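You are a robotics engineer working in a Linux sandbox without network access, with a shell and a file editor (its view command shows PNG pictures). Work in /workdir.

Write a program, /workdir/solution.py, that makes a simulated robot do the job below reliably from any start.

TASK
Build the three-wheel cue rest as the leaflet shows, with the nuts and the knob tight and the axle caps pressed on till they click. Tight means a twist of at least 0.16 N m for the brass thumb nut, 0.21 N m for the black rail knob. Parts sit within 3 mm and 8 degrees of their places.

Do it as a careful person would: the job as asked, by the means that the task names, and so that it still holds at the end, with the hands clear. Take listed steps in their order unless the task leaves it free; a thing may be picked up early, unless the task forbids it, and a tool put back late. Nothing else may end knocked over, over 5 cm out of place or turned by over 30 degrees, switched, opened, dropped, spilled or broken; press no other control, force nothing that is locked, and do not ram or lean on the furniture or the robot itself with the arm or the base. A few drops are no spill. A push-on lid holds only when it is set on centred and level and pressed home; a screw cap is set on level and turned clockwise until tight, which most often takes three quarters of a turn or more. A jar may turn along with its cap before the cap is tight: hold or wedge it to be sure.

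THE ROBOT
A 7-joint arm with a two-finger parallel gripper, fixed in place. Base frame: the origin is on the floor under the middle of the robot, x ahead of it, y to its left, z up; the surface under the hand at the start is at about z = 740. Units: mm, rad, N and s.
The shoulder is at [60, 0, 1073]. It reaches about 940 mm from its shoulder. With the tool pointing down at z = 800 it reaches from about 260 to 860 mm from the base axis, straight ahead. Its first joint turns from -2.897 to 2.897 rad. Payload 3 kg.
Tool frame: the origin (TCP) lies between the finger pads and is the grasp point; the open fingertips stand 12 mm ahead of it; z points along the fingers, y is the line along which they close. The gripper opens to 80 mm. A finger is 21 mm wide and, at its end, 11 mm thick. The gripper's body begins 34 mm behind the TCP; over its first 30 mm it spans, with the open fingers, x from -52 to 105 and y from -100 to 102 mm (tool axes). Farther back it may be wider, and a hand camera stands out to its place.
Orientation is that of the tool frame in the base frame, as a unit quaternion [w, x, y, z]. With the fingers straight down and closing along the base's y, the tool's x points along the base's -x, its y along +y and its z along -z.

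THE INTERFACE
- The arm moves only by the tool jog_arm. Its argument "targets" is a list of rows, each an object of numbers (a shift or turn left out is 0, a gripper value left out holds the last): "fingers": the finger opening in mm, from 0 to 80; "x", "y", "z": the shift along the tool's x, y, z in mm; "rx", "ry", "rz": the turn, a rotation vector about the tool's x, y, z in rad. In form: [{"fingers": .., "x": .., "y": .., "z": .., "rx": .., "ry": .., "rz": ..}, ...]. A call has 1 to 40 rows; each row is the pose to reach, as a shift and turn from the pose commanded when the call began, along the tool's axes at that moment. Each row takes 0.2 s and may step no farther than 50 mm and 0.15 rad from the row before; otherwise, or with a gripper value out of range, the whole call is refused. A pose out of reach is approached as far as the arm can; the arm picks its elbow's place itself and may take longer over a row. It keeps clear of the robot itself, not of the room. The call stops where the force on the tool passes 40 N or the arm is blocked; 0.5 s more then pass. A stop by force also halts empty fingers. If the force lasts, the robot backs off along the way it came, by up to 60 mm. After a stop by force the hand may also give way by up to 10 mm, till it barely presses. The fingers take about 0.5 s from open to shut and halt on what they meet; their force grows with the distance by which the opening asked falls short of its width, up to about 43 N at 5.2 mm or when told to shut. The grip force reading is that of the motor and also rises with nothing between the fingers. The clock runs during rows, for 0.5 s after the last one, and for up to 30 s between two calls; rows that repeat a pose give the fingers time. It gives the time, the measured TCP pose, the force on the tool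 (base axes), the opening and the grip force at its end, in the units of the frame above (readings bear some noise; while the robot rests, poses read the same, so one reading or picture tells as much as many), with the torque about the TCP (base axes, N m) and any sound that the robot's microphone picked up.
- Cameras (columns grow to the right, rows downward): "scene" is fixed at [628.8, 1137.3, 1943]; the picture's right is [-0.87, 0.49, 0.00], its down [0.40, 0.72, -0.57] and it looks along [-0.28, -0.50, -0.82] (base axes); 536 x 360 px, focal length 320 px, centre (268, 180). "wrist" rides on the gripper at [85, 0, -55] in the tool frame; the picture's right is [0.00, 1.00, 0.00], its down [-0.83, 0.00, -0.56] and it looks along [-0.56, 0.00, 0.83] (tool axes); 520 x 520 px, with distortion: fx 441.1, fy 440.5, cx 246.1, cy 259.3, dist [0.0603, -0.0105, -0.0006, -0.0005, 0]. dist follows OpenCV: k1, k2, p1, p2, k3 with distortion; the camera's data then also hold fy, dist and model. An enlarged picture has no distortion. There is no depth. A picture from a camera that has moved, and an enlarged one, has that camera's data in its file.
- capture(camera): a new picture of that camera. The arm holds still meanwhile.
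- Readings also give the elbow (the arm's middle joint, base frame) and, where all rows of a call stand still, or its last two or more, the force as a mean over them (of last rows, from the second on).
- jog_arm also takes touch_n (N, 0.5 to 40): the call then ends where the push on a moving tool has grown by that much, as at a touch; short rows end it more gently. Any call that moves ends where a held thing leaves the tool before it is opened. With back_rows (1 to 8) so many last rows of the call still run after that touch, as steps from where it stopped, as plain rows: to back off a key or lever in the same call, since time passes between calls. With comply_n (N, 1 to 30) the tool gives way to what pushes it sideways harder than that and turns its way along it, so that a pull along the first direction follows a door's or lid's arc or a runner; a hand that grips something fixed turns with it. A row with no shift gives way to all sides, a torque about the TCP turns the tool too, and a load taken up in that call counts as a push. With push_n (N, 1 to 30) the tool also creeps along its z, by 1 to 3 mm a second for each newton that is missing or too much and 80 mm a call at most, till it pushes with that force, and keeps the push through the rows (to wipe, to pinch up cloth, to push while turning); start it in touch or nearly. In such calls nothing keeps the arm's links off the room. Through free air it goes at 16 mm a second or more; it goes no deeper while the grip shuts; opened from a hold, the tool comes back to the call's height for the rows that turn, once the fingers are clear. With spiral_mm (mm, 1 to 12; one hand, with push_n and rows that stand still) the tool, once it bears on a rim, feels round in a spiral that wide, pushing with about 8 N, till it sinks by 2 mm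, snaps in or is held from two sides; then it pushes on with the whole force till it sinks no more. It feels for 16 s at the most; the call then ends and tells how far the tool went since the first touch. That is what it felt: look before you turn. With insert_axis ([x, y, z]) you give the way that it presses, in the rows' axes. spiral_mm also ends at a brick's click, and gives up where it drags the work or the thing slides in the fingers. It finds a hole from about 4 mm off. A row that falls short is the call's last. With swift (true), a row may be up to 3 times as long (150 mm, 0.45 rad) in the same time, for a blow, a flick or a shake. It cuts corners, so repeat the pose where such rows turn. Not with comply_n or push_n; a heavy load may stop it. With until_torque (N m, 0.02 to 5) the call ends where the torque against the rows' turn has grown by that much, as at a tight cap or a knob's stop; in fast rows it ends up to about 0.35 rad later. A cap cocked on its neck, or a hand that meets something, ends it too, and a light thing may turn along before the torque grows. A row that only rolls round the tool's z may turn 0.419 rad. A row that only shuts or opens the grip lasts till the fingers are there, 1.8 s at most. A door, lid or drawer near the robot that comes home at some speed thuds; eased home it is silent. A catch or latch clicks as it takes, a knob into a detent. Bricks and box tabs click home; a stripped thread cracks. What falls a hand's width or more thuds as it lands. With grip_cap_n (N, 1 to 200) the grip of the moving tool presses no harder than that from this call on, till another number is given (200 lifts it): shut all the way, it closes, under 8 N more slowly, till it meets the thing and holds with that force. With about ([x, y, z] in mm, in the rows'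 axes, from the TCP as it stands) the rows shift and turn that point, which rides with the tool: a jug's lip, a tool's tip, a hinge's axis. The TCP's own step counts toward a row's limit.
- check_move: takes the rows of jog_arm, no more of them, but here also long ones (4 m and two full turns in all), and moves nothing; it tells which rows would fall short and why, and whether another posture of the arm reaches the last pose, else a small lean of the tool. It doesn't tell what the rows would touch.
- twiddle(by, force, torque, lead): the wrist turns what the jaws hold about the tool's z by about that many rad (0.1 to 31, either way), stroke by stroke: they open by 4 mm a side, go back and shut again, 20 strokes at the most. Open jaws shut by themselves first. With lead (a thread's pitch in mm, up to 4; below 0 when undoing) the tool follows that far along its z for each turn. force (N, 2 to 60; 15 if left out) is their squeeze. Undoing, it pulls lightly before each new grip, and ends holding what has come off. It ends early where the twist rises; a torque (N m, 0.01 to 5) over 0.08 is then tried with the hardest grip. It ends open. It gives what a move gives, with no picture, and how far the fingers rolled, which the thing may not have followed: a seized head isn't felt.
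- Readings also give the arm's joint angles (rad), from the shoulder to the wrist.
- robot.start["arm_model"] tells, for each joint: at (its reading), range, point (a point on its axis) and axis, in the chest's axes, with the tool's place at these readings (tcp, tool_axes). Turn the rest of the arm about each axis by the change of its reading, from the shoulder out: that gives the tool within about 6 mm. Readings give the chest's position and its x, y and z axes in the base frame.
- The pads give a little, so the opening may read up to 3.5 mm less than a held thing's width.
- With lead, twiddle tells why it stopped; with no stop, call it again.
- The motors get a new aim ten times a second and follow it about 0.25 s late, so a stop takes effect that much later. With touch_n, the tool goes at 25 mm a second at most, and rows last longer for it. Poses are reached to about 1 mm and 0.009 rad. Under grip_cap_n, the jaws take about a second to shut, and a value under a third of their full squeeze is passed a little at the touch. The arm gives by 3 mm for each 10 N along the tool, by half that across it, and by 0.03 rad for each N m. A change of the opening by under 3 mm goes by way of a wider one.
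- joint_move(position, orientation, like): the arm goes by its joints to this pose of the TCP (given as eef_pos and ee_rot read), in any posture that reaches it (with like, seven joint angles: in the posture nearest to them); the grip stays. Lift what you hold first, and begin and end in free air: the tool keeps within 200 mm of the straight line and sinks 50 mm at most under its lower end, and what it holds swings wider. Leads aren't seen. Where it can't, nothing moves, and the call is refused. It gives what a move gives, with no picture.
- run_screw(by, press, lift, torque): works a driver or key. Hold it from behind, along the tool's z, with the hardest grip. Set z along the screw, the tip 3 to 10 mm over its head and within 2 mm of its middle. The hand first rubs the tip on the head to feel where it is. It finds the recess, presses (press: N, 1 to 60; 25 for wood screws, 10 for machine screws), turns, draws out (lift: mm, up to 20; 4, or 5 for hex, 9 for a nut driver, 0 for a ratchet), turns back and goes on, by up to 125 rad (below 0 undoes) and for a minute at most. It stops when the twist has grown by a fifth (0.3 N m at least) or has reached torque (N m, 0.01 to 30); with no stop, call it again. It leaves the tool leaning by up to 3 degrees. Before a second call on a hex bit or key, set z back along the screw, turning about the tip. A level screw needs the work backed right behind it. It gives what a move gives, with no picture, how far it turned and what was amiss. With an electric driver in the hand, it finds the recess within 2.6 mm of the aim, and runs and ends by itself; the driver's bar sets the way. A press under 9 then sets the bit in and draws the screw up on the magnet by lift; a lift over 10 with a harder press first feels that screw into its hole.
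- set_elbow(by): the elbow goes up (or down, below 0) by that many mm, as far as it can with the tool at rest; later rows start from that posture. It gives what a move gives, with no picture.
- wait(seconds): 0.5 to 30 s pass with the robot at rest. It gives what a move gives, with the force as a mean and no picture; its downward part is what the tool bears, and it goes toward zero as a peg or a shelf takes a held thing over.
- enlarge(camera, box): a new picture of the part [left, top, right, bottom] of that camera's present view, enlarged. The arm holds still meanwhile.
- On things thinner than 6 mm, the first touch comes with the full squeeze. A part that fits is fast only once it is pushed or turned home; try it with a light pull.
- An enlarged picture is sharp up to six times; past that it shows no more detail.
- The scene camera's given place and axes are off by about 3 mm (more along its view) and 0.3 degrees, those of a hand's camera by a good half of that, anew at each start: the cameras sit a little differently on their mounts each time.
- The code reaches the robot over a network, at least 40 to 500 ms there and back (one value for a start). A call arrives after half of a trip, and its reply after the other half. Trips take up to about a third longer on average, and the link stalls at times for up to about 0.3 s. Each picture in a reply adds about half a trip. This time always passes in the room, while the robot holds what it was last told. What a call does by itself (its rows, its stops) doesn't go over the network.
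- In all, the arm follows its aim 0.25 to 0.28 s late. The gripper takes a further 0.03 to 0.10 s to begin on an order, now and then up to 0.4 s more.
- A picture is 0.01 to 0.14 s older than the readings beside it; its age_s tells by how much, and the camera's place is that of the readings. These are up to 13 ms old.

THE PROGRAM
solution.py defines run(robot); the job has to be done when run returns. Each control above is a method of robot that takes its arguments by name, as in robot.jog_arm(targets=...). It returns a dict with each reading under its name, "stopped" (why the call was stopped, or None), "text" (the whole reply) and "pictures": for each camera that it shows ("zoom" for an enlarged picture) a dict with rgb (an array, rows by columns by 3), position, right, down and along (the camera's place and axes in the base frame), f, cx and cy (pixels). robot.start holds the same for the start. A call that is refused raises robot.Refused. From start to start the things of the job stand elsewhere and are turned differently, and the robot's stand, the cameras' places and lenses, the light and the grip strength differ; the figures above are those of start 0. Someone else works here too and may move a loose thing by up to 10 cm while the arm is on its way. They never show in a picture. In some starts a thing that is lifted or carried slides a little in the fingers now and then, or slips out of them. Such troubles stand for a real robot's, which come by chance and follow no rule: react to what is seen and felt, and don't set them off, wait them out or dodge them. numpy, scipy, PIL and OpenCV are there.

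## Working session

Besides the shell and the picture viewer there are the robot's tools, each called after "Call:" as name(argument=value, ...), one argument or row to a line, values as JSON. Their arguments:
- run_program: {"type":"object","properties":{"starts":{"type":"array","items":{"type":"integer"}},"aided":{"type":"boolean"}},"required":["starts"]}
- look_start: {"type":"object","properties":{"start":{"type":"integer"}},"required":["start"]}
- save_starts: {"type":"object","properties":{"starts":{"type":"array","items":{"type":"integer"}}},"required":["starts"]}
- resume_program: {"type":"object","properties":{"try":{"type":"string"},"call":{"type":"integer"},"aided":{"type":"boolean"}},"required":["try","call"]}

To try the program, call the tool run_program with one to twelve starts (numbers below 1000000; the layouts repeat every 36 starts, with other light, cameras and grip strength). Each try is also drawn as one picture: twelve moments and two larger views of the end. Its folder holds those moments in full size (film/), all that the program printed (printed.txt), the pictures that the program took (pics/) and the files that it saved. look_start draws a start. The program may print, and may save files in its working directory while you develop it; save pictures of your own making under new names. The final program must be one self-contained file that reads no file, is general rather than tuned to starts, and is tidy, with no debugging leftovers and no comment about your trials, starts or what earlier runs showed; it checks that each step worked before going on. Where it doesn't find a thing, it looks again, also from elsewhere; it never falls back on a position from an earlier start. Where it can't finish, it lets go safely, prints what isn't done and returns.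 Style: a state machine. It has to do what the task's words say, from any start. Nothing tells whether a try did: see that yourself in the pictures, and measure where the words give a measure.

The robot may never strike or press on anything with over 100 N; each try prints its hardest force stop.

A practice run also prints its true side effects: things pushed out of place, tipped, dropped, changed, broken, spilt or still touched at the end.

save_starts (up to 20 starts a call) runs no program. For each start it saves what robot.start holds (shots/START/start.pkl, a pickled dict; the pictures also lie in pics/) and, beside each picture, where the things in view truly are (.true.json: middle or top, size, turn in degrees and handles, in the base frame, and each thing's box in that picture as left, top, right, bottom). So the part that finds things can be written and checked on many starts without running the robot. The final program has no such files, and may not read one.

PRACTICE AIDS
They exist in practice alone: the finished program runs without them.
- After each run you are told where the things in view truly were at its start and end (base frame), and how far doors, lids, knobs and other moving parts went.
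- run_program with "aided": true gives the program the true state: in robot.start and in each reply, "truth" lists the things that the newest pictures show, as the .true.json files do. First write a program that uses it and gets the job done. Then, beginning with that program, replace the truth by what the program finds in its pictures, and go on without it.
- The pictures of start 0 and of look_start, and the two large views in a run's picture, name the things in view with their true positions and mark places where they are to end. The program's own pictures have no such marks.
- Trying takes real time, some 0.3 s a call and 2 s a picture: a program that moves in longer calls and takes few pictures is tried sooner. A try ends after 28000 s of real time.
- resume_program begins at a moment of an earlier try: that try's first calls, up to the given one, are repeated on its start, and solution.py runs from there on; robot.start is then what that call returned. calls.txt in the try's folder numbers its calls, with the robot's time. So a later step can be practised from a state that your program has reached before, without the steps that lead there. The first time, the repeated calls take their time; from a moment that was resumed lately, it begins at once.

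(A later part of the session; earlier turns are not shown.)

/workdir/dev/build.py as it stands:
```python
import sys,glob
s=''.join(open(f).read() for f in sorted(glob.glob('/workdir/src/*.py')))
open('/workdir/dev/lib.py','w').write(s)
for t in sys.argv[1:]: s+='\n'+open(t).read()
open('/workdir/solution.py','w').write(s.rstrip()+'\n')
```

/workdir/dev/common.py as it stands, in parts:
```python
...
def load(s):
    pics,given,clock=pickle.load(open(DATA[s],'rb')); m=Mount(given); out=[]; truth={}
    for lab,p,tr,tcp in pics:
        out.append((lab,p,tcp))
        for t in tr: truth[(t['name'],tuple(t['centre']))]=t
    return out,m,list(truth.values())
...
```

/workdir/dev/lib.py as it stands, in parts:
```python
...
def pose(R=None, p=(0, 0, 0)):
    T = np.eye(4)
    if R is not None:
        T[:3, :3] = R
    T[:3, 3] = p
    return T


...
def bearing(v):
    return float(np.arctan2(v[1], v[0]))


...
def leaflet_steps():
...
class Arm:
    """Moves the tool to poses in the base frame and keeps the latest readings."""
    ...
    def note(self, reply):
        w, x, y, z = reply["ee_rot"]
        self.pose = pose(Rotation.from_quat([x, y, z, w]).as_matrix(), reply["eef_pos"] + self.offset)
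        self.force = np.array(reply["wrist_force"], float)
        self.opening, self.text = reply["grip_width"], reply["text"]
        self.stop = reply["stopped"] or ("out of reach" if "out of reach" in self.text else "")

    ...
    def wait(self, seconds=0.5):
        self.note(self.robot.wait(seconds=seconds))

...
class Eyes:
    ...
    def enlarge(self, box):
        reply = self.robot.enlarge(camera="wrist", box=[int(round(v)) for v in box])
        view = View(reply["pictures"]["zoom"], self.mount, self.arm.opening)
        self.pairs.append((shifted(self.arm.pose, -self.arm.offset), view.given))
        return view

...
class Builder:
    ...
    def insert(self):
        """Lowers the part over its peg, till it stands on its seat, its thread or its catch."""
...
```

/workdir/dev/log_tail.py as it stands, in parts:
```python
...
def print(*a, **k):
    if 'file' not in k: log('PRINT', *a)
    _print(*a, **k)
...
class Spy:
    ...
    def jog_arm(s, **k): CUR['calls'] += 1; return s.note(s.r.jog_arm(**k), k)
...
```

Call:
run_program(
  starts=[1,2,3,4,5,6,9,10,14,18],
  aided=true,
)

```text
start 1: the program ran to its end; ended at 1421 s after 1128 calls; force stops 0; side effects: none; picture: runs/018_start1/film.png
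truly, at the start (base frame, mm): blue slide arm middle [71.0, 499.0, 766.0], turned -60.0 degrees; wide steel washer middle [102.0, 527.0, 758.0], turned -45.0 degrees; orange rest wheel middle [539.0, 327.0, 754.0], turned -91.0 degrees; blue slide arm middle [2.0, 712.0, 764.0], turned -80.0 degrees; wide steel washer middle [145.0, 569.0, 758.0], turned -45.0 degrees; white nylon spacer middle [383.0, 181.0, 753.0], turned 73.0 degrees; orange rest wheel middle [539.0, 186.0, 745.0], turned -146.0 degrees; blue slide arm middle [136.0, 764.0, 766.0], turned -140.0 degrees; wide steel washer middle [187.0, 612.0, 758.0], turned -45.0 degrees; white nylon spacer middle [516.0, 422.0, 753.0], turned 30.0 degrees; orange rest wheel middle [507.0, 134.0, 745.0], turned -67.0 degrees; rail clamp bar middle [216.0, 705.0, 754.0], turned 150.0 degrees; brass thumb nut middle [409.0, 304.0, 756.0], turned -89.0 degrees; black axle cap middle [440.0, 417.0, 754.0], turned -135.0 degrees; brass thumb nut middle [305.0, 288.0, 756.0], turned -73.0 degrees; black axle cap middle [629.0, 196.0, 745.0], turned -121.0 degrees
truly, at the end (base frame, mm): blue slide arm middle [226.0, 419.0, 778.0], turned -134.0 degrees; wide steel washer middle [244.0, 536.0, 772.0], turned -60.0 degrees; orange rest wheel middle [246.0, 440.0, 784.0], turned -60.0 degrees; blue slide arm middle [321.0, 445.0, 778.0], turned -14.0 degrees; orange rest wheel middle [257.0, 488.0, 784.0], turned -86.0 degrees; blue slide arm middle [250.0, 516.0, 778.0], turned 105.0 degrees; wide steel washer middle [342.0, 440.0, 772.0], turned -61.0 degrees; orange rest wheel middle [292.0, 452.0, 784.0], turned 9.0 degrees; rail clamp bar middle [344.0, 538.0, 780.0], turned 136.0 degrees; brass thumb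 nut middle [209.0, 402.0, 780.0], turned -75.0 degrees; black axle cap middle [246.0, 440.0, 795.0], turned -118.0 degrees; brass thumb nut middle [244.0, 537.0, 780.0], turned -55.0 degrees; black axle cap middle [292.0, 452.0, 795.0], turned -180.0 degrees; brass thumb nut middle [343.0, 439.0, 780.0], turned 126.0 degrees; black axle cap middle [258.0, 488.0, 795.0], turned -73.0 degrees; black rail knob middle [343.0, 539.0, 794.0], turned 55.0 degrees
spacer: the part isn't where it was
axle cap: the fingers can't get at the part
The cue rest is built.

start 2: the program ran to its end; ended at 1582 s after 1801 calls; force stops 0; side effects: none; picture: runs/018_start2/film.png
truly, at the start (base frame, mm): blue slide arm middle [540.0, 506.0, 757.0], turned 176.0 degrees; wide steel washer middle [495.0, 300.0, 758.0], turned -90.0 degrees; white nylon spacer middle [743.0, 116.0, 744.0], turned -43.0 degrees; orange rest wheel middle [419.0, 13.0, 745.0], turned 157.0 degrees; blue slide arm middle [437.0, 367.0, 766.0], turned -9.0 degrees; wide steel washer middle [555.0, 300.0, 758.0], turned -90.0 degrees; orange rest wheel middle [412.0, -159.0, 745.0], turned -169.0 degrees; blue slide arm middle [429.0, 452.0, 763.0], turned 70.0 degrees; wide steel washer middle [615.0, 300.0, 758.0], turned -90.0 degrees; white nylon spacer middle [413.0, 199.0, 744.0], turned -99.0 degrees; orange rest wheel middle [737.0, 164.0, 745.0], turned 88.0 degrees; rail clamp bar middle [657.0, 473.0, 754.0], turned -55.0 degrees; brass thumb nut middle [708.0, -165.0, 756.0], turned 38.0 degrees; brass thumb nut middle [548.0, -288.0, 748.0], turned 137.0 degrees; black rail knob middle [640.0, -21.0, 758.0], turned -153.0 degrees
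truly, at the end (base frame, mm): blue slide arm middle [586.0, 91.0, 778.0], turned -61.0 degrees; rail clamp bar middle [657.0, 472.0, 754.0], turned -55.0 degrees; brass thumb nut middle [597.0, 70.0, 780.0], turned 167.0 degrees; black rail knob middle [640.0, -21.0, 758.0], turned -153.0 degrees; cue rest frame middle [572.0, 139.0, 773.0], turned -91.0 degrees; cue rest board middle [583.0, 140.0, 750.0], turned -90.0 degrees; cue rest leaflet middle [878.0, 118.0, 873.0], turned -87.0 degrees
thumb nut: it doesn't get tight
clamp bar: there is no place to look from
clamp bar: there is no place to look from
clamp bar: there is no place to look from
clamp bar: there is no place to look from
clamp bar: there is no place to look from
clamp bar: there is no place to look from
clamp bar: there is no place to look from
clamp bar: there is no place to look from
clamp bar: there is no place to look from
clamp bar: there is no place to look from
clamp bar: there is no place to look from
clamp bar: there is no place to look from
Not done: 1 x clamp bar, 1 x rail knob

start 3: the program ran to its end; ended at 1862 s after 1297 calls; force stops 0; side effects: none; picture: runs/018_start3/film.png
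truly, at the start (base frame, mm): blue slide arm middle [156.0, 794.0, 765.0], turned 140.0 degrees; white nylon spacer middle [556.0, 127.0, 744.0], turned 107.0 degrees; orange rest wheel middle [498.0, 215.0, 754.0], turned 27.0 degrees; blue slide arm middle [155.0, 721.0, 766.0], turned 142.0 degrees; white nylon spacer middle [634.0, 170.0, 744.0], turned 134.0 degrees; orange rest wheel middle [688.0, 220.0, 745.0], turned 158.0 degrees; blue slide arm middle [275.0, 686.0, 766.0], turned -127.0 degrees; white nylon spacer middle [433.0, 343.0, 753.0], turned 15.0 degrees; rail clamp bar middle [161.0, 537.0, 754.0], turned 113.0 degrees; brass thumb nut middle [676.0, 372.0, 756.0], turned -7.0 degrees; black axle cap middle [710.0, 309.0, 745.0], turned -53.0 degrees; brass thumb nut middle [353.0, 309.0, 748.0], turned -151.0 degrees; black axle cap middle [491.0, 410.0, 754.0], turned -85.0 degrees; brass thumb nut middle [408.0, 292.0, 756.0], turned 108.0 degrees; black axle cap middle [564.0, 395.0, 754.0], turned -120.0 degrees; black rail knob middle [619.0, 412.0, 758.0], turned -10.0 degrees
truly, at the end (base frame, mm): blue slide arm middle [424.0, 477.0, 778.0], turned -15.0 degrees; wide steel washer middle [446.0, 472.0, 772.0], turned -75.0 degrees; orange rest wheel middle [361.0, 521.0, 784.0], turned 56.0 degrees; blue slide arm middle [353.0, 549.0, 778.0], turned 105.0 degrees; wide steel washer middle [349.0, 569.0, 772.0], turned -60.0 degrees; orange rest wheel middle [396.0, 485.0, 784.0], turned -158.0 degrees; blue slide arm middle [328.0, 451.0, 778.0], turned -135.0 degrees; orange rest wheel middle [348.0, 472.0, 784.0], turned -159.0 degrees; rail clamp bar middle [448.0, 571.0, 780.0], turned 135.0 degrees; brass thumb nut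 middle [446.0, 472.0, 780.0], turned -8.0 degrees; black axle cap middle [396.0, 485.0, 795.0], turned -53.0 degrees; brass thumb nut middle [348.0, 570.0, 780.0], turned -117.0 degrees; black axle cap middle [348.0, 472.0, 795.0], turned -122.0 degrees; brass thumb nut middle [312.0, 436.0, 780.0], turned 112.0 degrees; black axle cap middle [361.0, 521.0, 795.0], turned -122.0 degrees; black rail knob middle [447.0, 571.0, 794.0], turned -1.0 degrees
axle cap: the part doesn't go onto its peg
axle cap: the part doesn't go onto its peg
axle cap: the part doesn't go onto its peg
axle cap: the part doesn't go onto its peg
The cue rest is built.

start 4: the program ran to its end; ended at 2174 s after 1539 calls; force stops 1, the hardest at 40 N; side effects: none; picture: runs/018_start4/film.png
truly, at the start (base frame, mm): blue slide arm middle [421.0, 178.0, 757.0], turned 98.0 degrees; white nylon spacer middle [640.0, -199.0, 753.0], turned -99.0 degrees; orange rest wheel middle [423.0, -140.0, 745.0], turned 109.0 degrees; blue slide arm middle [564.0, 427.0, 766.0], turned 78.0 degrees; orange rest wheel middle [436.0, -84.0, 751.0], turned -86.0 degrees; blue slide arm middle [503.0, 369.0, 766.0], turned -92.0 degrees; white nylon spacer middle [455.0, -237.0, 753.0], turned 5.0 degrees; orange rest wheel middle [412.0, -10.0, 745.0], turned -55.0 degrees; rail clamp bar middle [447.0, 400.0, 754.0], turned 82.0 degrees; brass thumb nut middle [700.0, -189.0, 756.0], turned -174.0 degrees; black axle cap middle [742.0, -7.0, 745.0], turned 75.0 degrees; brass thumb nut middle [652.0, -341.0, 748.0], turned 171.0 degrees; black axle cap middle [480.0, -81.0, 754.0], turned 39.0 degrees; brass thumb nut middle [676.0, -290.0, 748.0], turned 148.0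 degrees; black axle cap middle [517.0, -185.0, 754.0], turned -126.0 degrees; black rail knob middle [593.0, -139.0, 758.0], turned -168.0 degrees
truly, at the end (base frame, mm): blue slide arm middle [504.0, 92.0, 778.0], turned 179.0 degrees; wide steel washer middle [600.0, 21.0, 772.0], turned -122.0 degrees; orange rest wheel middle [533.0, 91.0, 784.0], turned 150.0 degrees; blue slide arm middle [588.0, 42.0, 778.0], turned -61.0 degrees; wide steel washer middle [603.0, 158.0, 772.0], turned -107.0 degrees; orange rest wheel middle [577.0, 115.0, 784.0], turned -27.0 degrees; blue slide arm middle [592.0, 140.0, 778.0], turned 58.0 degrees; orange rest wheel middle [574.0, 67.0, 784.0], turned -59.0 degrees; rail clamp bar middle [672.0, 88.0, 780.0], turned 89.0 degrees; brass thumb nut middle [481.0, 92.0, 780.0], turned -160.0 degrees; black axle cap middle [533.0, 91.0, 795.0], turned 111.0 degrees; brass thumb nut middle [603.0, 159.0, 780.0], turned -162.0 degrees; black axle cap middle [576.0, 115.0, 795.0], turned 11.0 degrees; brass thumb nut middle [600.0, 20.0, 780.0], turned 157.0 degrees; black axle cap middle [574.0, 67.0, 795.0], turned -96.0 degrees; black rail knob middle [672.0, 88.0, 794.0], turned -159.0 degrees
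thumb nut: the part isn't where it was
thumb nut: it doesn't get tight
thumb nut: it doesn't get tight
thumb nut: it doesn't get tight
axle cap: the part doesn't go onto its peg
axle cap: the part doesn't go onto its peg
The cue rest is built.

start 5: the program ran to its end; ended at 1740 s after 1386 calls; force stops 0; side effects: none; picture: runs/018_start5/film.png
truly, at the start (base frame, mm): blue slide arm middle [87.0, 675.0, 766.0], turned -9.0 degrees; white nylon spacer middle [567.0, 341.0, 753.0], turned -107.0 degrees; orange rest wheel middle [642.0, 410.0, 754.0], turned -113.0 degrees; blue slide arm middle [113.0, 835.0, 760.0], turned 38.0 degrees; orange rest wheel middle [450.0, 241.0, 752.0], turned 136.0 degrees; blue slide arm middle [288.0, 800.0, 766.0], turned 118.0 degrees; white nylon spacer middle [686.0, 378.0, 744.0], turned 147.0 degrees; orange rest wheel middle [412.0, 351.0, 754.0], turned 178.0 degrees; rail clamp bar middle [218.0, 791.0, 754.0], turned -56.0 degrees; brass thumb nut middle [682.0, 490.0, 748.0], turned 18.0 degrees; black axle cap middle [539.0, 199.0, 747.0], turned -21.0 degrees; brass thumb nut middle [577.0, 447.0, 756.0], turned 140.0 degrees; black axle cap middle [493.0, 192.0, 745.0], turned 118.0 degrees; black rail knob middle [240.0, 424.0, 749.0], turned 17.0 degrees; cue rest frame middle [343.0, 541.0, 773.0], turned -45.0 degrees; cue rest board middle [349.0, 547.0, 750.0], turned -45.0 degrees
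truly, at the end (base frame, mm): blue slide arm middle [320.0, 584.0, 778.0], turned 107.0 degrees; orange rest wheel middle [316.0, 506.0, 784.0], turned -82.0 degrees; blue slide arm middle [393.0, 515.0, 778.0], turned -14.0 degrees; wide steel washer middle [314.0, 604.0, 772.0], turned -44.0 degrees; orange rest wheel middle [329.0, 557.0, 784.0], turned 16.0 degrees; blue slide arm middle [296.0, 485.0, 778.0], turned -134.0 degrees; wide steel washer middle [414.0, 510.0, 772.0], turned -61.0 degrees; orange rest wheel middle [365.0, 522.0, 784.0], turned -166.0 degrees; rail clamp bar middle [413.0, 608.0, 780.0], turned -43.0 degrees; brass thumb nut middle [314.0, 605.0, 780.0], turned 19.0 degrees; black axle cap middle [365.0, 522.0, 795.0], turned -24.0 degrees; brass thumb nut middle [415.0, 509.0, 780.0], turned 25.0 degrees; black axle cap middle [316.0, 506.0, 795.0], turned 134.0 degrees; brass thumb nut middle [282.0, 470.0, 780.0], turned 147.0 degrees; black axle cap middle [329.0, 556.0, 795.0], turned 150.0 degrees; black rail knob middle [413.0, 609.0, 794.0], turned 60.0 degrees
wheel: the fingers met something
axle cap: the part doesn't go onto its peg
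axle cap: the part doesn't go onto its peg
axle cap: the part doesn't go onto its peg
The cue rest is built.

start 6: the program ran to its end; ended at 2037 s after 1310 calls; force stops 0; side effects: none; picture: runs/018_start6/film.png
truly, at the start (base frame, mm): blue slide arm middle [210.0, 630.0, 766.0], turned 104.0 degrees; white nylon spacer middle [748.0, 348.0, 753.0], turned 8.0 degrees; orange rest wheel middle [568.0, 422.0, 754.0], turned -99.0 degrees; blue slide arm middle [311.0, 769.0, 766.0], turned 161.0 degrees; white nylon spacer middle [337.0, 384.0, 744.0], turned -174.0 degrees; orange rest wheel middle [680.0, 447.0, 754.0], turned -105.0 degrees; blue slide arm middle [155.0, 723.0, 764.0], turned -164.0 degrees; white nylon spacer middle [609.0, 229.0, 753.0], turned -15.0 degrees; orange rest wheel middle [491.0, 309.0, 754.0], turned 158.0 degrees; rail clamp bar middle [412.0, 773.0, 745.0], turned 130.0 degrees; brass thumb nut middle [700.0, 198.0, 748.0], turned 54.0 degrees; black axle cap middle [662.0, 137.0, 745.0], turned -171.0 degrees; brass thumb nut middle [542.0, 238.0, 756.0], turned 20.0 degrees; black axle cap middle [653.0, 548.0, 745.0], turned 13.0 degrees; brass thumb nut middle [600.0, 355.0, 756.0], turned 150.0 degrees; black axle cap middle [733.0, 281.0, 745.0], turned -67.0 degrees
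truly, at the end (base frame, mm): blue slide arm middle [398.0, 458.0, 778.0], turned -138.0 degrees; orange rest wheel middle [420.0, 478.0, 784.0], turned -86.0 degrees; blue slide arm middle [425.0, 553.0, 778.0], turned 103.0 degrees; wide steel washer middle [419.0, 574.0, 772.0], turned -47.0 degrees; orange rest wheel middle [467.0, 489.0, 784.0], turned -77.0 degrees; blue slide arm middle [494.0, 480.0, 778.0], turned -16.0 degrees; wide steel washer middle [515.0, 474.0, 772.0], turned -62.0 degrees; orange rest wheel middle [432.0, 525.0, 784.0], turned -173.0 degrees; rail clamp bar middle [519.0, 573.0, 780.0], turned 134.0 degrees; brass thumb nut middle [515.0, 474.0, 780.0], turned 70.0 degrees; black axle cap middle [467.0, 489.0, 795.0], turned -144.0 degrees; brass thumb nut middle [419.0, 574.0, 780.0], turned 32.0 degrees; black axle cap middle [420.0, 478.0, 795.0], turned 101.0 degrees; brass thumb nut middle [380.0, 441.0, 780.0], turned 164.0 degrees; black axle cap middle [432.0, 525.0, 795.0], turned -99.0 degrees; black rail knob middle [518.0, 573.0, 794.0], turned 122.0 degrees
axle cap: the part doesn't go onto its peg
The cue rest is built.

start 9: the program ran to its end; ended at 1959 s after 1158 calls; force stops 0; side effects: none; picture: runs/018_start9/film.png
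truly, at the start (base frame, mm): blue slide arm middle [59.0, 744.0, 766.0], turned 43.0 degrees; white nylon spacer middle [675.0, 437.0, 747.0], turned 42.0 degrees; orange rest wheel middle [559.0, 448.0, 754.0], turned -113.0 degrees; blue slide arm middle [148.0, 649.0, 766.0], turned -147.0 degrees; white nylon spacer middle [590.0, 487.0, 753.0], turned -60.0 degrees; orange rest wheel middle [549.0, 341.0, 754.0], turned -121.0 degrees; blue slide arm middle [198.0, 822.0, 766.0], turned 73.0 degrees; white nylon spacer middle [216.0, 435.0, 744.0], turned -5.0 degrees; orange rest wheel middle [655.0, 237.0, 745.0], turned 34.0 degrees; rail clamp bar middle [134.0, 715.0, 754.0], turned -122.0 degrees; brass thumb nut middle [596.0, 366.0, 756.0], turned 55.0 degrees; black axle cap middle [339.0, 347.0, 745.0], turned -4.0 degrees; brass thumb nut middle [498.0, 234.0, 756.0], turned 75.0 degrees; black axle cap middle [646.0, 336.0, 745.0], turned 15.0 degrees; brass thumb nut middle [390.0, 346.0, 756.0], turned -47.0 degrees; black axle cap middle [615.0, 304.0, 745.0], turned 38.0 degrees
truly, at the end (base frame, mm): blue slide arm middle [320.0, 588.0, 778.0], turned 105.0 degrees; wide steel washer middle [314.0, 608.0, 772.0], turned -45.0 degrees; orange rest wheel middle [315.0, 510.0, 784.0], turned -102.0 degrees; blue slide arm middle [294.0, 489.0, 778.0], turned -135.0 degrees; orange rest wheel middle [328.0, 560.0, 784.0], turned -91.0 degrees; blue slide arm middle [393.0, 516.0, 778.0], turned -15.0 degrees; wide steel washer middle [413.0, 511.0, 772.0], turned -60.0 degrees; orange rest wheel middle [365.0, 524.0, 784.0], turned 79.0 degrees; rail clamp bar middle [415.0, 610.0, 780.0], turned -45.0 degrees; brass thumb nut middle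 [413.0, 510.0, 780.0], turned 71.0 degrees; black axle cap middle [315.0, 510.0, 795.0], turned 56.0 degrees; brass thumb nut middle [315.0, 608.0, 780.0], turned 73.0 degrees; black axle cap middle [365.0, 524.0, 795.0], turned -15.0 degrees; brass thumb nut middle [279.0, 475.0, 780.0], turned -48.0 degrees; black axle cap middle [328.0, 560.0, 795.0], turned 27.0 degrees; black rail knob middle [414.0, 610.0, 794.0], turned -132.0 degrees
clamp bar: the arm was stopped on its way
The cue rest is built.

start 10: the program ran to its end; ended at 1826 s after 1253 calls; force stops 0; side effects: none; picture: runs/018_start10/film.png
truly, at the start (base frame, mm): blue slide arm middle [53.0, 643.0, 757.0], turned -155.0 degrees; white nylon spacer middle [651.0, 261.0, 753.0], turned 10.0 degrees; orange rest wheel middle [510.0, 359.0, 754.0], turned -46.0 degrees; blue slide arm middle [295.0, 655.0, 766.0], turned 145.0 degrees; white nylon spacer middle [562.0, 427.0, 744.0], turned 36.0 degrees; orange rest wheel middle [540.0, 46.0, 745.0], turned 167.0 degrees; blue slide arm middle [191.0, 714.0, 766.0], turned -49.0 degrees; white nylon spacer middle [363.0, 209.0, 753.0], turned 29.0 degrees; orange rest wheel middle [435.0, 134.0, 754.0], turned -49.0 degrees; rail clamp bar middle [139.0, 575.0, 754.0], turned -40.0 degrees; brass thumb nut middle [501.0, 115.0, 756.0], turned -20.0 degrees; black axle cap middle [665.0, 214.0, 745.0], turned 44.0 degrees; brass thumb nut middle [430.0, 540.0, 748.0], turned -47.0 degrees; black axle cap middle [583.0, 294.0, 754.0], turned 150.0 degrees; brass thumb nut middle [428.0, 286.0, 756.0], turned -28.0 degrees; black axle cap middle [603.0, 88.0, 745.0], turned 146.0 degrees
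truly, at the end (base frame, mm): blue slide arm middle [318.0, 447.0, 778.0], turned 104.0 degrees; wide steel washer middle [313.0, 469.0, 772.0], turned -61.0 degrees; orange rest wheel middle [312.0, 372.0, 784.0], turned -32.0 degrees; blue slide arm middle [291.0, 351.0, 778.0], turned -136.0 degrees; wide steel washer middle [409.0, 369.0, 772.0], turned -84.0 degrees; orange rest wheel middle [359.0, 383.0, 784.0], turned -135.0 degrees; blue slide arm middle [388.0, 375.0, 778.0], turned -16.0 degrees; orange rest wheel middle [325.0, 419.0, 784.0], turned -5.0 degrees; rail clamp bar middle [412.0, 467.0, 780.0], turned -46.0 degrees; brass thumb nut middle [274.0, 335.0, 780.0], turned 11.0 degrees; black axle cap middle [325.0, 419.0, 795.0], turned -26.0 degrees; brass thumb nut middle [313.0, 468.0, 780.0], turned -1.0 degrees; black axle cap middle [312.0, 372.0, 795.0], turned -180.0 degrees; brass thumb nut middle [409.0, 369.0, 780.0], turned -18.0 degrees; black axle cap middle [360.0, 383.0, 795.0], turned -170.0 degrees; black rail knob middle [412.0, 468.0, 794.0], turned -9.0 degrees
thumb nut: the part isn't where it was
axle cap: the part doesn't go onto its peg
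axle cap: the part doesn't go onto its peg
The cue rest is built.

start 14: the program ran to its end; ended at 1386 s after 1108 calls; force stops 0; side effects: none; picture: runs/018_start14/film.png
truly, at the start (base frame, mm): blue slide arm middle [101.0, 705.0, 766.0], turned -18.0 degrees; white nylon spacer middle [680.0, 385.0, 753.0], turned -112.0 degrees; orange rest wheel middle [426.0, 337.0, 752.0], turned -141.0 degrees; blue slide arm middle [132.0, 850.0, 764.0], turned 88.0 degrees; white nylon spacer middle [642.0, 429.0, 753.0], turned 73.0 degrees; orange rest wheel middle [552.0, 250.0, 752.0], turned -73.0 degrees; blue slide arm middle [183.0, 606.0, 766.0], turned -43.0 degrees; white nylon spacer middle [514.0, 207.0, 744.0], turned 163.0 degrees; orange rest wheel middle [462.0, 416.0, 754.0], turned -45.0 degrees; rail clamp bar middle [283.0, 795.0, 754.0], turned -54.0 degrees; black axle cap middle [400.0, 399.0, 754.0], turned 94.0 degrees; black axle cap middle [547.0, 384.0, 754.0], turned -169.0 degrees; brass thumb nut middle [501.0, 463.0, 756.0], turned -55.0 degrees; black rail knob middle [682.0, 447.0, 758.0], turned 41.0 degrees; cue rest frame middle [379.0, 577.0, 773.0], turned -45.0 degrees; cue rest board middle [384.0, 582.0, 750.0], turned -45.0 degrees
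truly, at the end (base frame, mm): blue slide arm middle [356.0, 622.0, 778.0], turned 105.0 degrees; orange rest wheel middle [363.0, 594.0, 784.0], turned 104.0 degrees; blue slide arm middle [426.0, 552.0, 778.0], turned -16.0 degrees; wide steel washer middle [351.0, 644.0, 772.0], turned -60.0 degrees; orange rest wheel middle [399.0, 560.0, 784.0], turned -100.0 degrees; blue slide arm middle [330.0, 526.0, 778.0], turned -135.0 degrees; wide steel washer middle [447.0, 546.0, 772.0], turned -61.0 degrees; orange rest wheel middle [350.0, 547.0, 784.0], turned -31.0 degrees; rail clamp bar middle [450.0, 645.0, 780.0], turned -45.0 degrees; brass thumb nut middle [448.0, 546.0, 780.0], turned 44.0 degrees; black axle cap middle [351.0, 547.0, 795.0], turned 94.0 degrees; brass thumb nut middle [350.0, 644.0, 780.0], turned -72.0 degrees; black axle cap middle [398.0, 560.0, 795.0], turned -155.0 degrees; brass thumb nut middle [314.0, 510.0, 780.0], turned -56.0 degrees; black axle cap middle [363.0, 594.0, 795.0], turned -176.0 degrees; black rail knob middle [449.0, 645.0, 794.0], turned 54.0 degrees
wheel: the fingers met something
The cue rest is built.

start 18: the program ran to its end; ended at 1732 s after 1174 calls; force stops 0; side effects: none; picture: runs/018_start18/film.png
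truly, at the start (base frame, mm): blue slide arm middle [472.0, 430.0, 766.0], turned 88.0 degrees; white nylon spacer middle [440.0, -212.0, 744.0], turned -25.0 degrees; blue slide arm middle [447.0, 533.0, 766.0], turned -14.0 degrees; white nylon spacer middle [492.0, -83.0, 753.0], turned -99.0 degrees; orange rest wheel middle [666.0, 80.0, 754.0], turned -180.0 degrees; blue slide arm middle [704.0, 443.0, 763.0], turned 21.0 degrees; white nylon spacer middle [460.0, 64.0, 753.0], turned -112.0 degrees; orange rest wheel middle [567.0, -197.0, 745.0], turned -46.0 degrees; rail clamp bar middle [649.0, 355.0, 754.0], turned -47.0 degrees; brass thumb nut middle [507.0, -234.0, 748.0], turned 5.0 degrees; brass thumb nut middle [619.0, -91.0, 756.0], turned -95.0 degrees; black axle cap middle [689.0, -83.0, 745.0], turned 177.0 degrees; black axle cap middle [589.0, -155.0, 754.0], turned -123.0 degrees; black rail knob middle [668.0, -4.0, 758.0], turned 28.0 degrees; cue rest frame middle [526.0, 190.0, 773.0], turned -90.0 degrees; cue rest board middle [533.0, 190.0, 750.0], turned -90.0 degrees
truly, at the end (base frame, mm): blue slide arm middle [454.0, 190.0, 778.0], turned 180.0 degrees; wide steel washer middle [552.0, 259.0, 772.0], turned -95.0 degrees; orange rest wheel middle [527.0, 217.0, 784.0], turned 177.0 degrees; blue slide arm middle [541.0, 242.0, 778.0], turned 60.0 degrees; orange rest wheel middle [483.0, 190.0, 784.0], turned -136.0 degrees; blue slide arm middle [538.0, 142.0, 778.0], turned -60.0 degrees; wide steel washer middle [550.0, 121.0, 772.0], turned -106.0 degrees; orange rest wheel middle [524.0, 167.0, 784.0], turned 14.0 degrees; rail clamp bar middle [622.0, 190.0, 780.0], turned -90.0 degrees; brass thumb nut middle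 [550.0, 120.0, 780.0], turned 64.0 degrees; black axle cap middle [483.0, 190.0, 795.0], turned 18.0 degrees; brass thumb nut middle [431.0, 190.0, 780.0], turned -64.0 degrees; black axle cap middle [526.0, 217.0, 795.0], turned -109.0 degrees; brass thumb nut middle [551.0, 259.0, 780.0], turned -94.0 degrees; black axle cap middle [524.0, 167.0, 795.0], turned -100.0 degrees; black rail knob middle [622.0, 189.0, 794.0], turned 22.0 degrees
thumb nut: the part isn't where it was
axle cap: the part doesn't go onto its peg
The cue rest is built.
```

View /workdir/runs/018_start4/film.png

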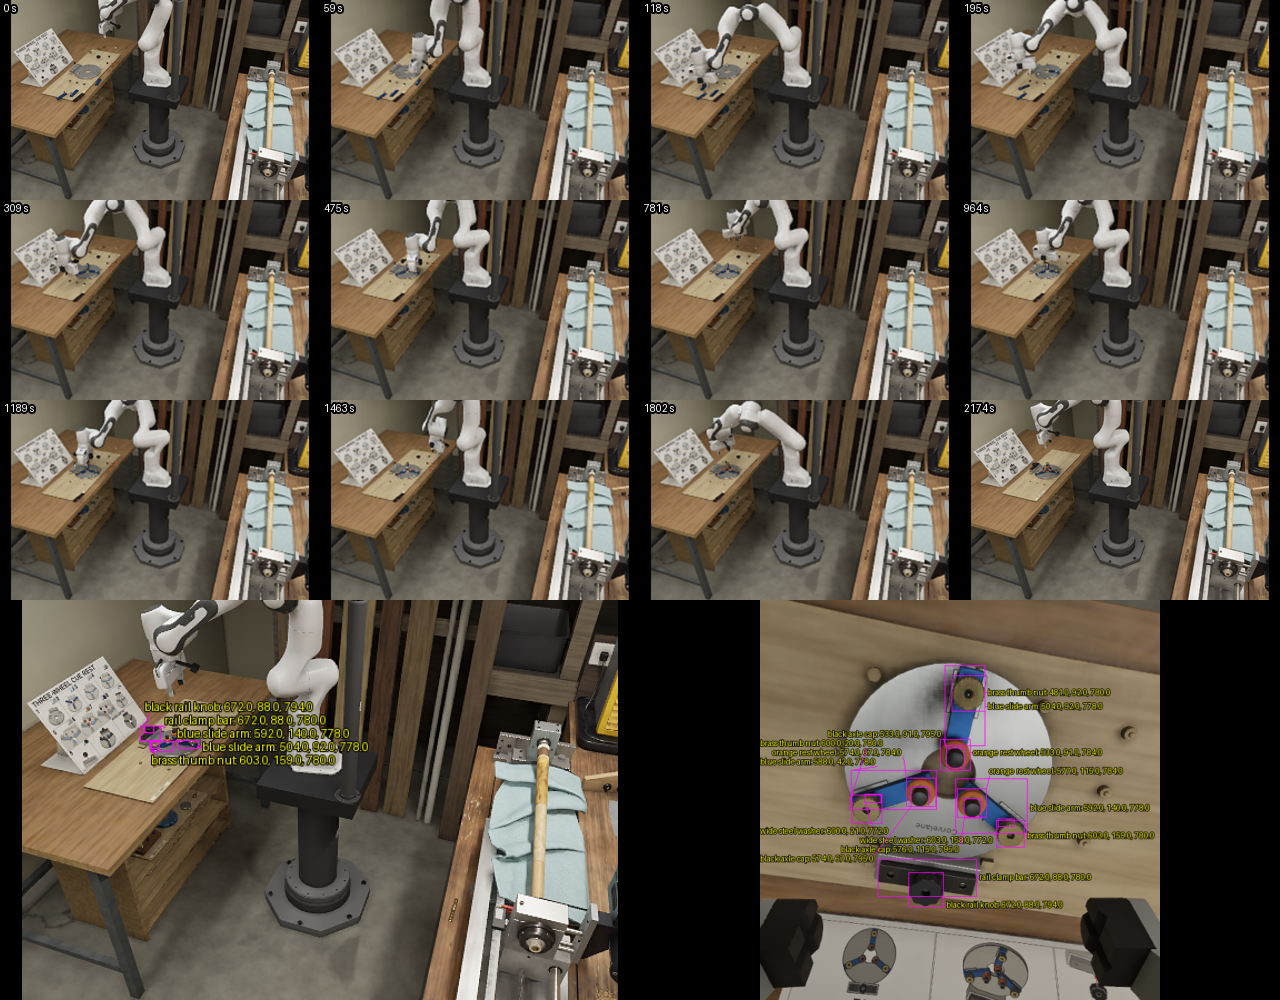

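```bash
cd /workdir; grep -h "END" runs/018_start*/log.txt | cut -c1-130; n=$(grep -m1 "PRINT axle cap" runs/018_start3/log.txt | awk '{print substr($3,2)}'); W=170 dev/lq 018_start3 $((n-50)) $((n+50)) | grep -v "locate"
```

```text
 1965  1421 #1128 END 20 hitches [1, 0, 0, 0, 0, 0, 0, 0, 0, 1, 0, 0, 0, 0, 0, 0, 0, 1, 1, 0] cpu 146
 2528  1826 #1253 END 20 hitches [1, 1, 0, 0, 0, 0, 1, 0, 1, 0, 0, 0, 0, 0, 0, 0, 4, 0, 0, 0] cpu 152
 1944  1386 #1108 END 20 hitches [0, 0, 1, 0, 0, 0, 0, 0, 1, 0, 0, 0, 0, 1, 0, 0, 0, 0, 0, 0] cpu 144
 2397  1732 #1174 END 20 hitches [0, 0, 0, 0, 0, 0, 0, 0, 3, 0, 0, 0, 0, 0, 0, 0, 0, 2, 0, 0] cpu 144
 1918  1582 #1801 END 18 hitches [0, 0, 1, 0, 0, 0, 2, 0, 0, 0, 0, 1, 0, 0, 0, 0, 0, 0, 12, 0] cpu 138
 2661  1862 #1297 END 20 hitches [0, 0, 0, 0, 0, 0, 0, 0, 0, 0, 0, 0, 0, 0, 0, 6, 2, 0, 0, 0] cpu 149
 3080  2174 #1539 END 20 hitches [1, 1, 0, 0, 0, 0, 0, 1, 6, 0, 0, 0, 0, 0, 0, 2, 3, 0, 0, 0] cpu 166
 2527  1740 #1386 END 20 hitches [1, 0, 1, 0, 0, 0, 0, 0, 1, 0, 0, 0, 0, 1, 0, 0, 0, 7, 0, 0] cpu 171
 2629  2037 #1310 END 20 hitches [0, 1, 0, 0, 0, 0, 0, 0, 0, 0, 0, 0, 0, 0, 0, 4, 0, 0, 4, 0] cpu 177
 2348  1959 #1158 END 20 hitches [0, 0, 0, 0, 0, 0, 0, 0, 0, 0, 0, 1, 0, 0, 0, 0, 0, 0, 3, 1] cpu 162
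#772 grasp w 15 27 yaw 0.81 lean 0.01 held [0. 0. 9.3] [0. 0.] r 595
#781 in_hand [-0.03 0.15 8.12] moved [ 0.08 0.15 -0.4 ] axis [ 0.01 -0. ] ag [0.54] w 14.2 truth d [ 0.43 -0.06 0.78] tilt 0
#787 in_hand [0.13 0.19 8. ] moved [ 0.16 0.04 -0.12] axis [ 0.01 -0. ] ag [0.55] w 14.2 truth d [ 1.21 -0.04 0.42] tilt 0
#794 height -0.47 xy [ 0. -0.09] F [-2.1 -3.9 12.4]
#795 {} ['heard: pop'] [0.6, -0.5, 0.3] 14.2
#799 in_hand [0.27 0.19 7.9 ] moved [ 0.13 0. -0.1 ] axis [ 0.01 -0. ] ag [0.55] w 14.2 truth d [ 0.68 -0.17 0.36] tilt 0
#807 {'push_n': 10, 'spiral_mm': 2.5} ['the tool went since the first touch: [2.7, -2.4, -0.6]'] [5.5, 9.4, 5.1] 14.2
#807 height -1.17 xy [ 2.82 -2.65] F [5.5 9.4 5.1]
#808 {} ['heard: pop'] [0.3, 0.1, 0.8] 14.2
#813 in_hand [0.27 0.18 7.48] moved [ 0.01 -0.01 -0.42] axis [ 0.01 -0. ] ag [0.53] w 14.2 truth d [ 0.68 -0.21 -0.08] tilt 0
#821 {'push_n': 10, 'spiral_mm': 2.5} ['the tool went since the first touch: [0.2, 0.4, 0.0]', 'r 8: it sank and bears again, or is held from two sides'] [0.6, 0.1, -1.0]
#821 height -0.54 xy [ 0.52 -0.08] F [ 0.6 0.1 -1. ]
#822 {} ['heard: pop'] [0.1, 1.1, 0.2] 14.2
#822 PRINT axle cap: the part doesn't go onto its peg
#822 RECOVER 15 axle cap hitches 1 q [ 0.51 0.49 0.48 2.18 -0.43 0.58 -0.5 ] elbow z 1317.2
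#824 LAY_DOWN 15 axle cap hitches 1
#827 {'touch_n': 3} ['r 9: touch'] [-0.3, -0.9, 1.5] 14.2
#838 grasp w 15 27 yaw 0.82 lean 0.00 held [0. 0. 9.3] [-0. -0.] r 510
#847 in_hand [0.05 0.14 8.61] moved [ 0.08 0.14 -0.18] axis [0. 0.] ag [0.58] w 14.2 truth d [1.09 0.53 0.7 ] tilt 0
#853 in_hand [0.21 0.19 8.5 ] moved [ 0.16 0.06 -0.11] axis [-0. 0.] ag [0.58] w 14.2 truth d [ 0.8 0.02 -0.37] tilt 0
#860 height -0.47 xy [ 0.3 -0.32] F [-1.7 -3.6 12. ]
#861 {} ['heard: pop'] [0.1, 0.6, 0.7] 14.2
#865 in_hand [0.32 0.2 8.42] moved [ 0.11 0.01 -0.08] axis [-0. 0.] ag [0.57] w 14.2 truth d [ 1.2 -0.07 0.35] tilt 0
```

```bash
cd /workdir && grep -h "heard" runs/018_start*/log.txt | sed -e "s/.*#[0-9]* *//; s/stopped in row [0-9]*//; s/'stops so far[^']*',* *//; s/\] \[.*//" | cut -c1-150 | sort | uniq -c | sort -rn | head -20; echo; n=$(grep -m1 "get tight" runs/018_start4/log.txt | awk '{print substr($3,2)}'); W=170 dev/lq 018_start4 $((n-62)) $((n+45))
```

```text
     54 {} ['heard: pop'
     53 {'touch_n': 4} ['heard: snap', ': the force on the tool changed by as much as was asked'
     27 {'push_n': 6} ['heard: snap'
      4 {'touch_n': 4} ['heard: snap'
      3 {'push_n': 11} ['heard: snap'
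      1 {'push_n': 10, 'spiral_mm': 2.5} ['the tool went since the first touch: [1.3, -3.3, -0.2]', 'heard: pop', ': it sank and bears again, or is held from 
      1 {'push_n': 10, 'spiral_mm': 2.5} ['the tool went since the first touch: [-3.1, -2.1, -0.2]', 'heard: pop', ': it sank and bears again, or is held from
      1 {'push_n': 10, 'spiral_mm': 2.5} ['the tool went since the first touch: [-0.1, -1.0, 0.2]', 'heard: pop', ': it sank and bears again, or is held from 

#607 on_peg [-0.13 -0.47 1.14 0. 0. -0. ] ag [0.46] truth d [-0.77 -0.39 0.3 ] tilt 0
#615 {'until_torque': 0.08} ['r 11: torque'] [0.2, -1.4, 0.7] 24.2
#619 on_peg [ 0. -0.02 0.12 0.01 -0. 0. ] ag [0.47] truth d [-0.43 -0.07 -0.68] tilt 0
#626 {'until_torque': 0.24} ['r 7: torque'] [0.5, 0.9, -0.4] 24.4
#640 {'until_torque': 0.24} ['r 8: torque'] [-0.5, 0.2, -1.1] 24.4
#661 PRINT thumb nut: it doesn't get tight
#661 RECOVER 8 thumb nut hitches 1 q [-0.75 0.67 0.73 2.17 -0.82 0.59 -0.75] elbow z 1283.1
#669 on_peg [ 0.09 -0.05 -0.07 -0.01 -0.01 -0. ] ag [0.55] truth d [ 0.03 -0.14 -0.48] tilt 0
#673 on_peg [ 0.08 -0.12 -0.23 -0. -0.01 0. ] ag [0.54 0.53] truth d [-0.03 -0.22 -0.32] tilt 0
#677 on_peg [-0.13 0.04 -0.2 -0.01 -0.01 -0. ] ag [0.54 0.52 0.45] truth d [ 0.01 -0.21 -0.36] tilt 0
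#686 on_peg [-0.02 -0.12 -0.14 0.01 -0. -0. ] ag [0.48] truth d [-0.66 -0.62 -0.41] tilt 0
#689 {'until_torque': 0.08} ['r 2: torque'] [0.0, -0.9, -0.1] 24.8
#693 on_peg [-0.01 -0.11 -0.01 0.01 -0. -0. ] ag [0.46] truth d [-0.58 -0.37 -0.54] tilt 0
#700 {'until_torque': 0.24} ['r 9: torque'] [0.3, 1.6, -0.3] 24.3
```

```bash
cd /workdir && for s in 1 2 3 4 5 6 9 10 14 18; do echo -n "$s: "; dev/lg 018_start$s | grep "until_torque': 0.[23]\|TIGHTEN" | sed -e "s/.*TIGHTEN \([0-9]*\).*/| n\1/; s/.*until_torque': \(0.[0-9]*\)} \['r \([0-9]*\):.*/\1@\2/" | tr '\n' ' '; echo; done; sed -n '619,662p' runs/018_start4/calls.txt | tr '\n' ';' | cut -c1-900
```

```text
1: | n6 0.24@9 0.2@2 | n7 0.24@15 0.2@4 | n8 0.24@8 0.2@2 | n19 0.3@8 0.26@4 
2: | n6 0.24@18 0.24@8 0.24@8 | n6 0.24@8 0.24@9 0.2@2 | n7 0.24@6 0.2@5 | n8 0.24@9 0.2@2 
3: | n6 0.24@15 0.2@5 | n7 0.24@13 0.2@3 | n8 0.24@11 0.2@2 | n19 0.3@5 0.26@2 
4: | n6 0.24@20 0.2@3 | n7 0.24@11 0.2@3 | n8 0.24@7 0.24@8 | n8 0.24@9 0.24@9 0.24@10 | n8 0.24@10 0.24@10 | n8 0.24@11 0.2@2 | n19 0.3@8 0.3@8 0.26@2 
5: | n6 0.24@5 0.2@2 | n7 0.24@8 0.2@2 | n8 0.24@8 0.2@3 | n19 0.3@7 0.26@2 
6: | n6 0.24@6 0.2@5 | n7 0.24@9 0.2@3 | n8 0.24@14 0.2@4 | n19 0.3@3 0.26@2 
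9: | n6 0.24@9 0.2@2 | n7 0.24@9 0.2@2 | n8 0.24@9 0.2@6 | n19 0.3@9 0.26@2 
10: | n6 0.24@8 0.2@2 | n7 0.24@13 0.2@3 | n8 0.24@14 0.2@4 | n19 0.3@7 0.26@2 
14: | n6 0.24@11 0.2@2 | n7 0.24@8 0.2@2 | n8 0.24@15 0.2@6 | n19 0.3@9 0.26@3 
18: | n6 0.24@12 0.2@3 | n7 0.24@13 0.2@3 | n8 0.24@16 0.2@5 | n19 0.3@10 0.26@2 
619 912.3 s enlarge;620 914.0 s jog_arm;621 915.7 s jog_arm;622 915.9 s enlarge;623 916.2 s enlarge;624 917.7 s jog_arm;625 918.9 s jog_arm;626 922.8 s jog_arm;627 924.1 s jog_arm;628 925.0 s jog_arm;629 925.2 s enlarge;630 925.5 s enlarge;631 927.0 s jog_arm;632 928.9 s jog_arm;633 931.2 s jog_arm;634 932.4 s jog_arm;635 933.3 s jog_arm;636 933.5 s enlarge;637 933.8 s enlarge;638 935.4 s jog_arm;639 936.7 s jog_arm;640 939.4 s jog_arm;641 940.5 s jog_arm;642 941.5 s jog_arm;643 941.7 s enlarge;644 942.0 s enlarge;645 943.5 s jog_arm;646 945.4 s jog_arm;647 947.7 s jog_arm;648 949.1 s jog_arm;649 950.1 s jog_arm;650 950.3 s enlarge;651 950.6 s enlarge;652 952.1 s jog_arm;653 953.4 s jog_arm;654 961.0 s jog_arm;655 962.5 s jog_arm;656 963.8 s jog_arm;657 964.0 s enlarge;658 964.4 s enlarge;659 965.8 s jog_arm;660 968.1 s jog_arm;661 970.4 s jog_arm;662 971.6 s wait;
```

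```bash
cd /workdir && cat > dev/e_twist.py <<'E'
def run(robot):
    arm = Arm(robot)
    def nut():
        o = robot.enlarge(camera='wrist', box=[150, 250, 350, 450])
        ts = [t for t in o['truth'] if t['name'].endswith('nut')]
        t = min(ts, key=lambda t: np.linalg.norm(np.array(t['centre']) - arm.pose[:3, 3]))
        return t
    print(nut())
    def show(tag, o):
        arm.note(o); t = nut(); yaw = [v for k, v in t.items() if 'turn' in k or 'yaw' in k]
        print(tag, 'hand %.1f' % np.degrees(bearing(arm.pose[:3, 0])), 'nut', yaw, 'M', o['moment'][2], 'w', o['grip_width'], 'g', o['gripper_force'], (o['stopped'] or '')[:12])
    show('start', robot.wait(seconds=0.5))
    show('twist', robot.jog_arm(targets=[{'rz': 0.05 * (i + 1)} for i in range(24)], until_torque=0.24))
    for back in (0.35, 0.5, 0.65, 0.42, 0.57):
        show('open', robot.jog_arm(targets=[{'fingers': 34}]))
        robot.jog_arm(targets=[{'rz': -back / 2}, {'rz': -back}])
        show('grip', robot.jog_arm(targets=[{'fingers': 25}, {'fingers': 0}]))
        for i in range(5):
            o = robot.jog_arm(targets=[{'rz': 0.04}, {'rz': 0.08}]); show('  step', o)
            if abs(o['moment'][2]) > 0.22: break
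E
python3 dev/build.py dev/e_twist.py
```

```text
(no output)
```

Call:
resume_program(
  try="018_start4",
  call=625,
  aided=true,
)

```text
start 4: the program ran to its end; ended at 982 s after 80 calls; force stops 3, the hardest at 40 N; side effects: none; picture: runs/019_start4/film.png
truly, at the start (base frame, mm): blue slide arm middle [421.0, 178.0, 757.0], turned 98.0 degrees; white nylon spacer middle [640.0, -199.0, 753.0], turned -99.0 degrees; orange rest wheel middle [423.0, -140.0, 745.0], turned 109.0 degrees; blue slide arm middle [564.0, 427.0, 766.0], turned 78.0 degrees; orange rest wheel middle [436.0, -84.0, 751.0], turned -86.0 degrees; blue slide arm middle [503.0, 369.0, 766.0], turned -92.0 degrees; white nylon spacer middle [455.0, -237.0, 753.0], turned 5.0 degrees; orange rest wheel middle [412.0, -10.0, 745.0], turned -55.0 degrees; rail clamp bar middle [447.0, 400.0, 754.0], turned 82.0 degrees; brass thumb nut middle [700.0, -189.0, 756.0], turned -174.0 degrees; black axle cap middle [742.0, -7.0, 745.0], turned 75.0 degrees; brass thumb nut middle [652.0, -341.0, 748.0], turned 171.0 degrees; black axle cap middle [480.0, -81.0, 754.0], turned 39.0 degrees; brass thumb nut middle [676.0, -290.0, 748.0], turned 148.0 degrees; black axle cap middle [517.0, -185.0, 754.0], turned -126.0 degrees; black rail knob middle [593.0, -139.0, 758.0], turned -168.0 degrees
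truly, at the end (base frame, mm): blue slide arm middle [504.0, 90.0, 778.0], turned -180.0 degrees; blue slide arm middle [590.0, 39.0, 778.0], turned -61.0 degrees; blue slide arm middle [590.0, 139.0, 778.0], turned 60.0 degrees; rail clamp bar middle [447.0, 400.0, 754.0], turned 82.0 degrees; black rail knob middle [593.0, -139.0, 758.0], turned -168.0 degrees; cue rest leaflet middle [958.0, 196.0, 873.0], turned -73.0 degrees; cue rest frame middle [576.0, 90.0, 773.0], turned -90.0 degrees; cue rest board middle [583.0, 90.0, 750.0], turned -90.0 degrees
{'name': 'brass thumb nut', 'centre': [700.0, -189.0, 756.0], 'size': [25.0, 25.0, 15.0], 'yaw': -174.0, 'tilt': 0, 'foot_top_z': [749.0, 764.0]}
start hand -179.2 nut [-174.0] M -0.03 w 0.0 g 18.3 
twist hand 117.9 nut [-174.0] M 0.02 w 0.0 g 17.1 
open hand 118.0 nut [-174.0] M 0.03 w 34.1 g 0.1 
grip hand 134.9 nut [-174.0] M 0.0 w 0.2 g 18.0 
  step hand 131.2 nut [-174.0] M -0.04 w 0.2 g 18.4 
  step hand 127.2 nut [-174.0] M -0.01 w 0.2 g 17.8 
  step hand 123.2 nut [-174.0] M 0.02 w 0.2 g 18.2 
  step hand 119.6 nut [-174.0] M 0.01 w 0.2 g 17.9 
  step hand 115.6 nut [-174.0] M 0.0 w 0.2 g 18.0 
open hand 115.6 nut [-174.0] M 0.0 w 34.1 g 0.0 
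grip hand 139.8 nut [-174.0] M -0.01 w 0.0 g 17.7 
  step hand 136.2 nut [-174.0] M 0.01 w 0.0 g 18.1 
  step hand 132.1 nut [-174.0] M -0.01 w 0.0 g 18.7 
  step hand 128.3 nut [-174.0] M -0.02 w 0.0 g 17.7 
  step hand 124.4 nut [-174.0] M 0.0 w 0.0 g 18.0 
  step hand 120.6 nut [-174.0] M 0.02 w 0.0 g 18.0 
open hand 120.6 nut [-174.0] M -0.01 w 34.2 g 0.1 
grip hand 152.5 nut [-174.0] M 0.04 w 0.0 g 18.4 
  step hand 148.3 nut [-174.0] M 0.01 w 0.0 g 18.5 
  step hand 144.6 nut [-174.0] M 0.0 w 0.0 g 18.1 
  step hand 140.5 nut [-174.0] M 0.01 w 0.0 g 18.1 
  step hand 136.5 nut [-174.0] M 0.01 w 0.0 g 18.2 
  step hand 132.6 nut [-174.0] M 0.01 w 0.0 g 17.7 
open hand 132.7 nut [-174.0] M 0.01 w 33.7 g 0.0 
grip hand 153.6 nut [-174.0] M -0.01 w 0.0 g 17.9 
  step hand 149.5 nut [-174.0] M -0.02 w 0.0 g 18.1 
  step hand 145.5 nut [-174.0] M -0.02 w 0.0 g 18.4 
  step hand 141.5 nut [-174.0] M 0.0 w 0.0 g 18.1 
  step hand 137.4 nut [-174.0] M -0.04 w 0.0 g 18.5 
  step hand 133.4 nut [-174.0] M 0.0 w 0.0 g 18.5 
open hand 133.5 nut [-174.0] M 0.01 w 33.9 g 0.1 
grip hand 162.7 nut [-174.0] M 0.04 w 0.0 g 17.4 
  step hand 158.2 nut [-174.0] M -0.01 w 0.0 g 18.5 
  step hand 153.9 nut [-174.0] M 0.03 w 0.0 g 17.3 
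  step hand 149.9 nut [-174.0] M 0.03 w 0.0 g 17.2 
  step hand 145.6 nut [-174.0] M 0.0 w 0.0 g 18.3 
  step hand 141.7 nut [-174.0] M 0.01 w 0.0 g 17.3
```

```bash
cd /workdir && cat > dev/rec.py <<'E'
import sys
sys.path.insert(0,'/workdir/dev')
from common import *
def recs(run,name='rec.pkl'):
    out=[]
    with open(f'/workdir/runs/{run}/{name}','rb') as f:
        while True:
            try: out.append(pickle.load(f))
            except EOFError: return out
E
cat > tmp/g6.py <<'E'
import sys
sys.path.insert(0,'/workdir/dev')
from rec import *
for run in sys.argv[1:]:
  R=recs(run)
  for st in (6,7,8,19):
    L=[]
    for r in R:
        if r['what']=='seat' and r['step']==st:
            seat=(r['frame']@leaflet_steps()[st].seat)[:3,3]
            ts=[t for t in r['truth'] if t['name'].endswith(('nut','knob')) and np.linalg.norm(t['centre']-seat)<3 and t['centre'][2]<seat[2]+0.9]
            if ts: L.append(f"#{r['views'][0]['call']}:{ts[0]['yaw']:.0f}")
    print(run[4:],st,' '.join(L if len(L)>5 else [l.split(':')[1] for l in L]))
E
python3 tmp/g6.py 018_start4 018_start2 018_start18 018_start9 018_start14
```

```text
start4 6 -130 -130 -159 -159
start4 7 -147 -147 -159 -161
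start4 8 #619:-179 #623:-179 #630:167 #637:167 #644:166 #651:166 #658:163 #669:163 #673:163 #677:163 #686:163 #693:163 #697:163 #704:163 #711:163 #718:162 #725:162 #732:162 #743:162 #747:162 #751:162 #760:162 #767:162 #771:162 #778:161 #785:161 #792:160 #799:160 #806:159 #817:159 #821:159 #825:159 #834:159 #841:159 #845:159 #852:159 #862:158
start4 19 
start2 6 #389:87 #393:87 #400:63 #407:62 #414:62 #421:61 #428:61 #439:61 #443:61 #447:61 #456:61 #463:74 #467:74 #474:63 #481:63 #488:61 #498:61
start2 7 57 57 43 43
start2 8 179 179 167 167
start2 19 
start18 6 -45 -45 -62 -63
start18 7 -79 -79 -93 -94
start18 8 81 81 64 64
start18 19 37 37 25 22
start9 6 -36 -36 -46 -49
start9 7 93 93 76 72
start9 8 95 95 71 71
start9 19 
start14 6 -36 -36 -53 -55
start14 7 -54 -54 -72 -72
start14 8 70 70 45 44
start14 19 76 76 55 54
```

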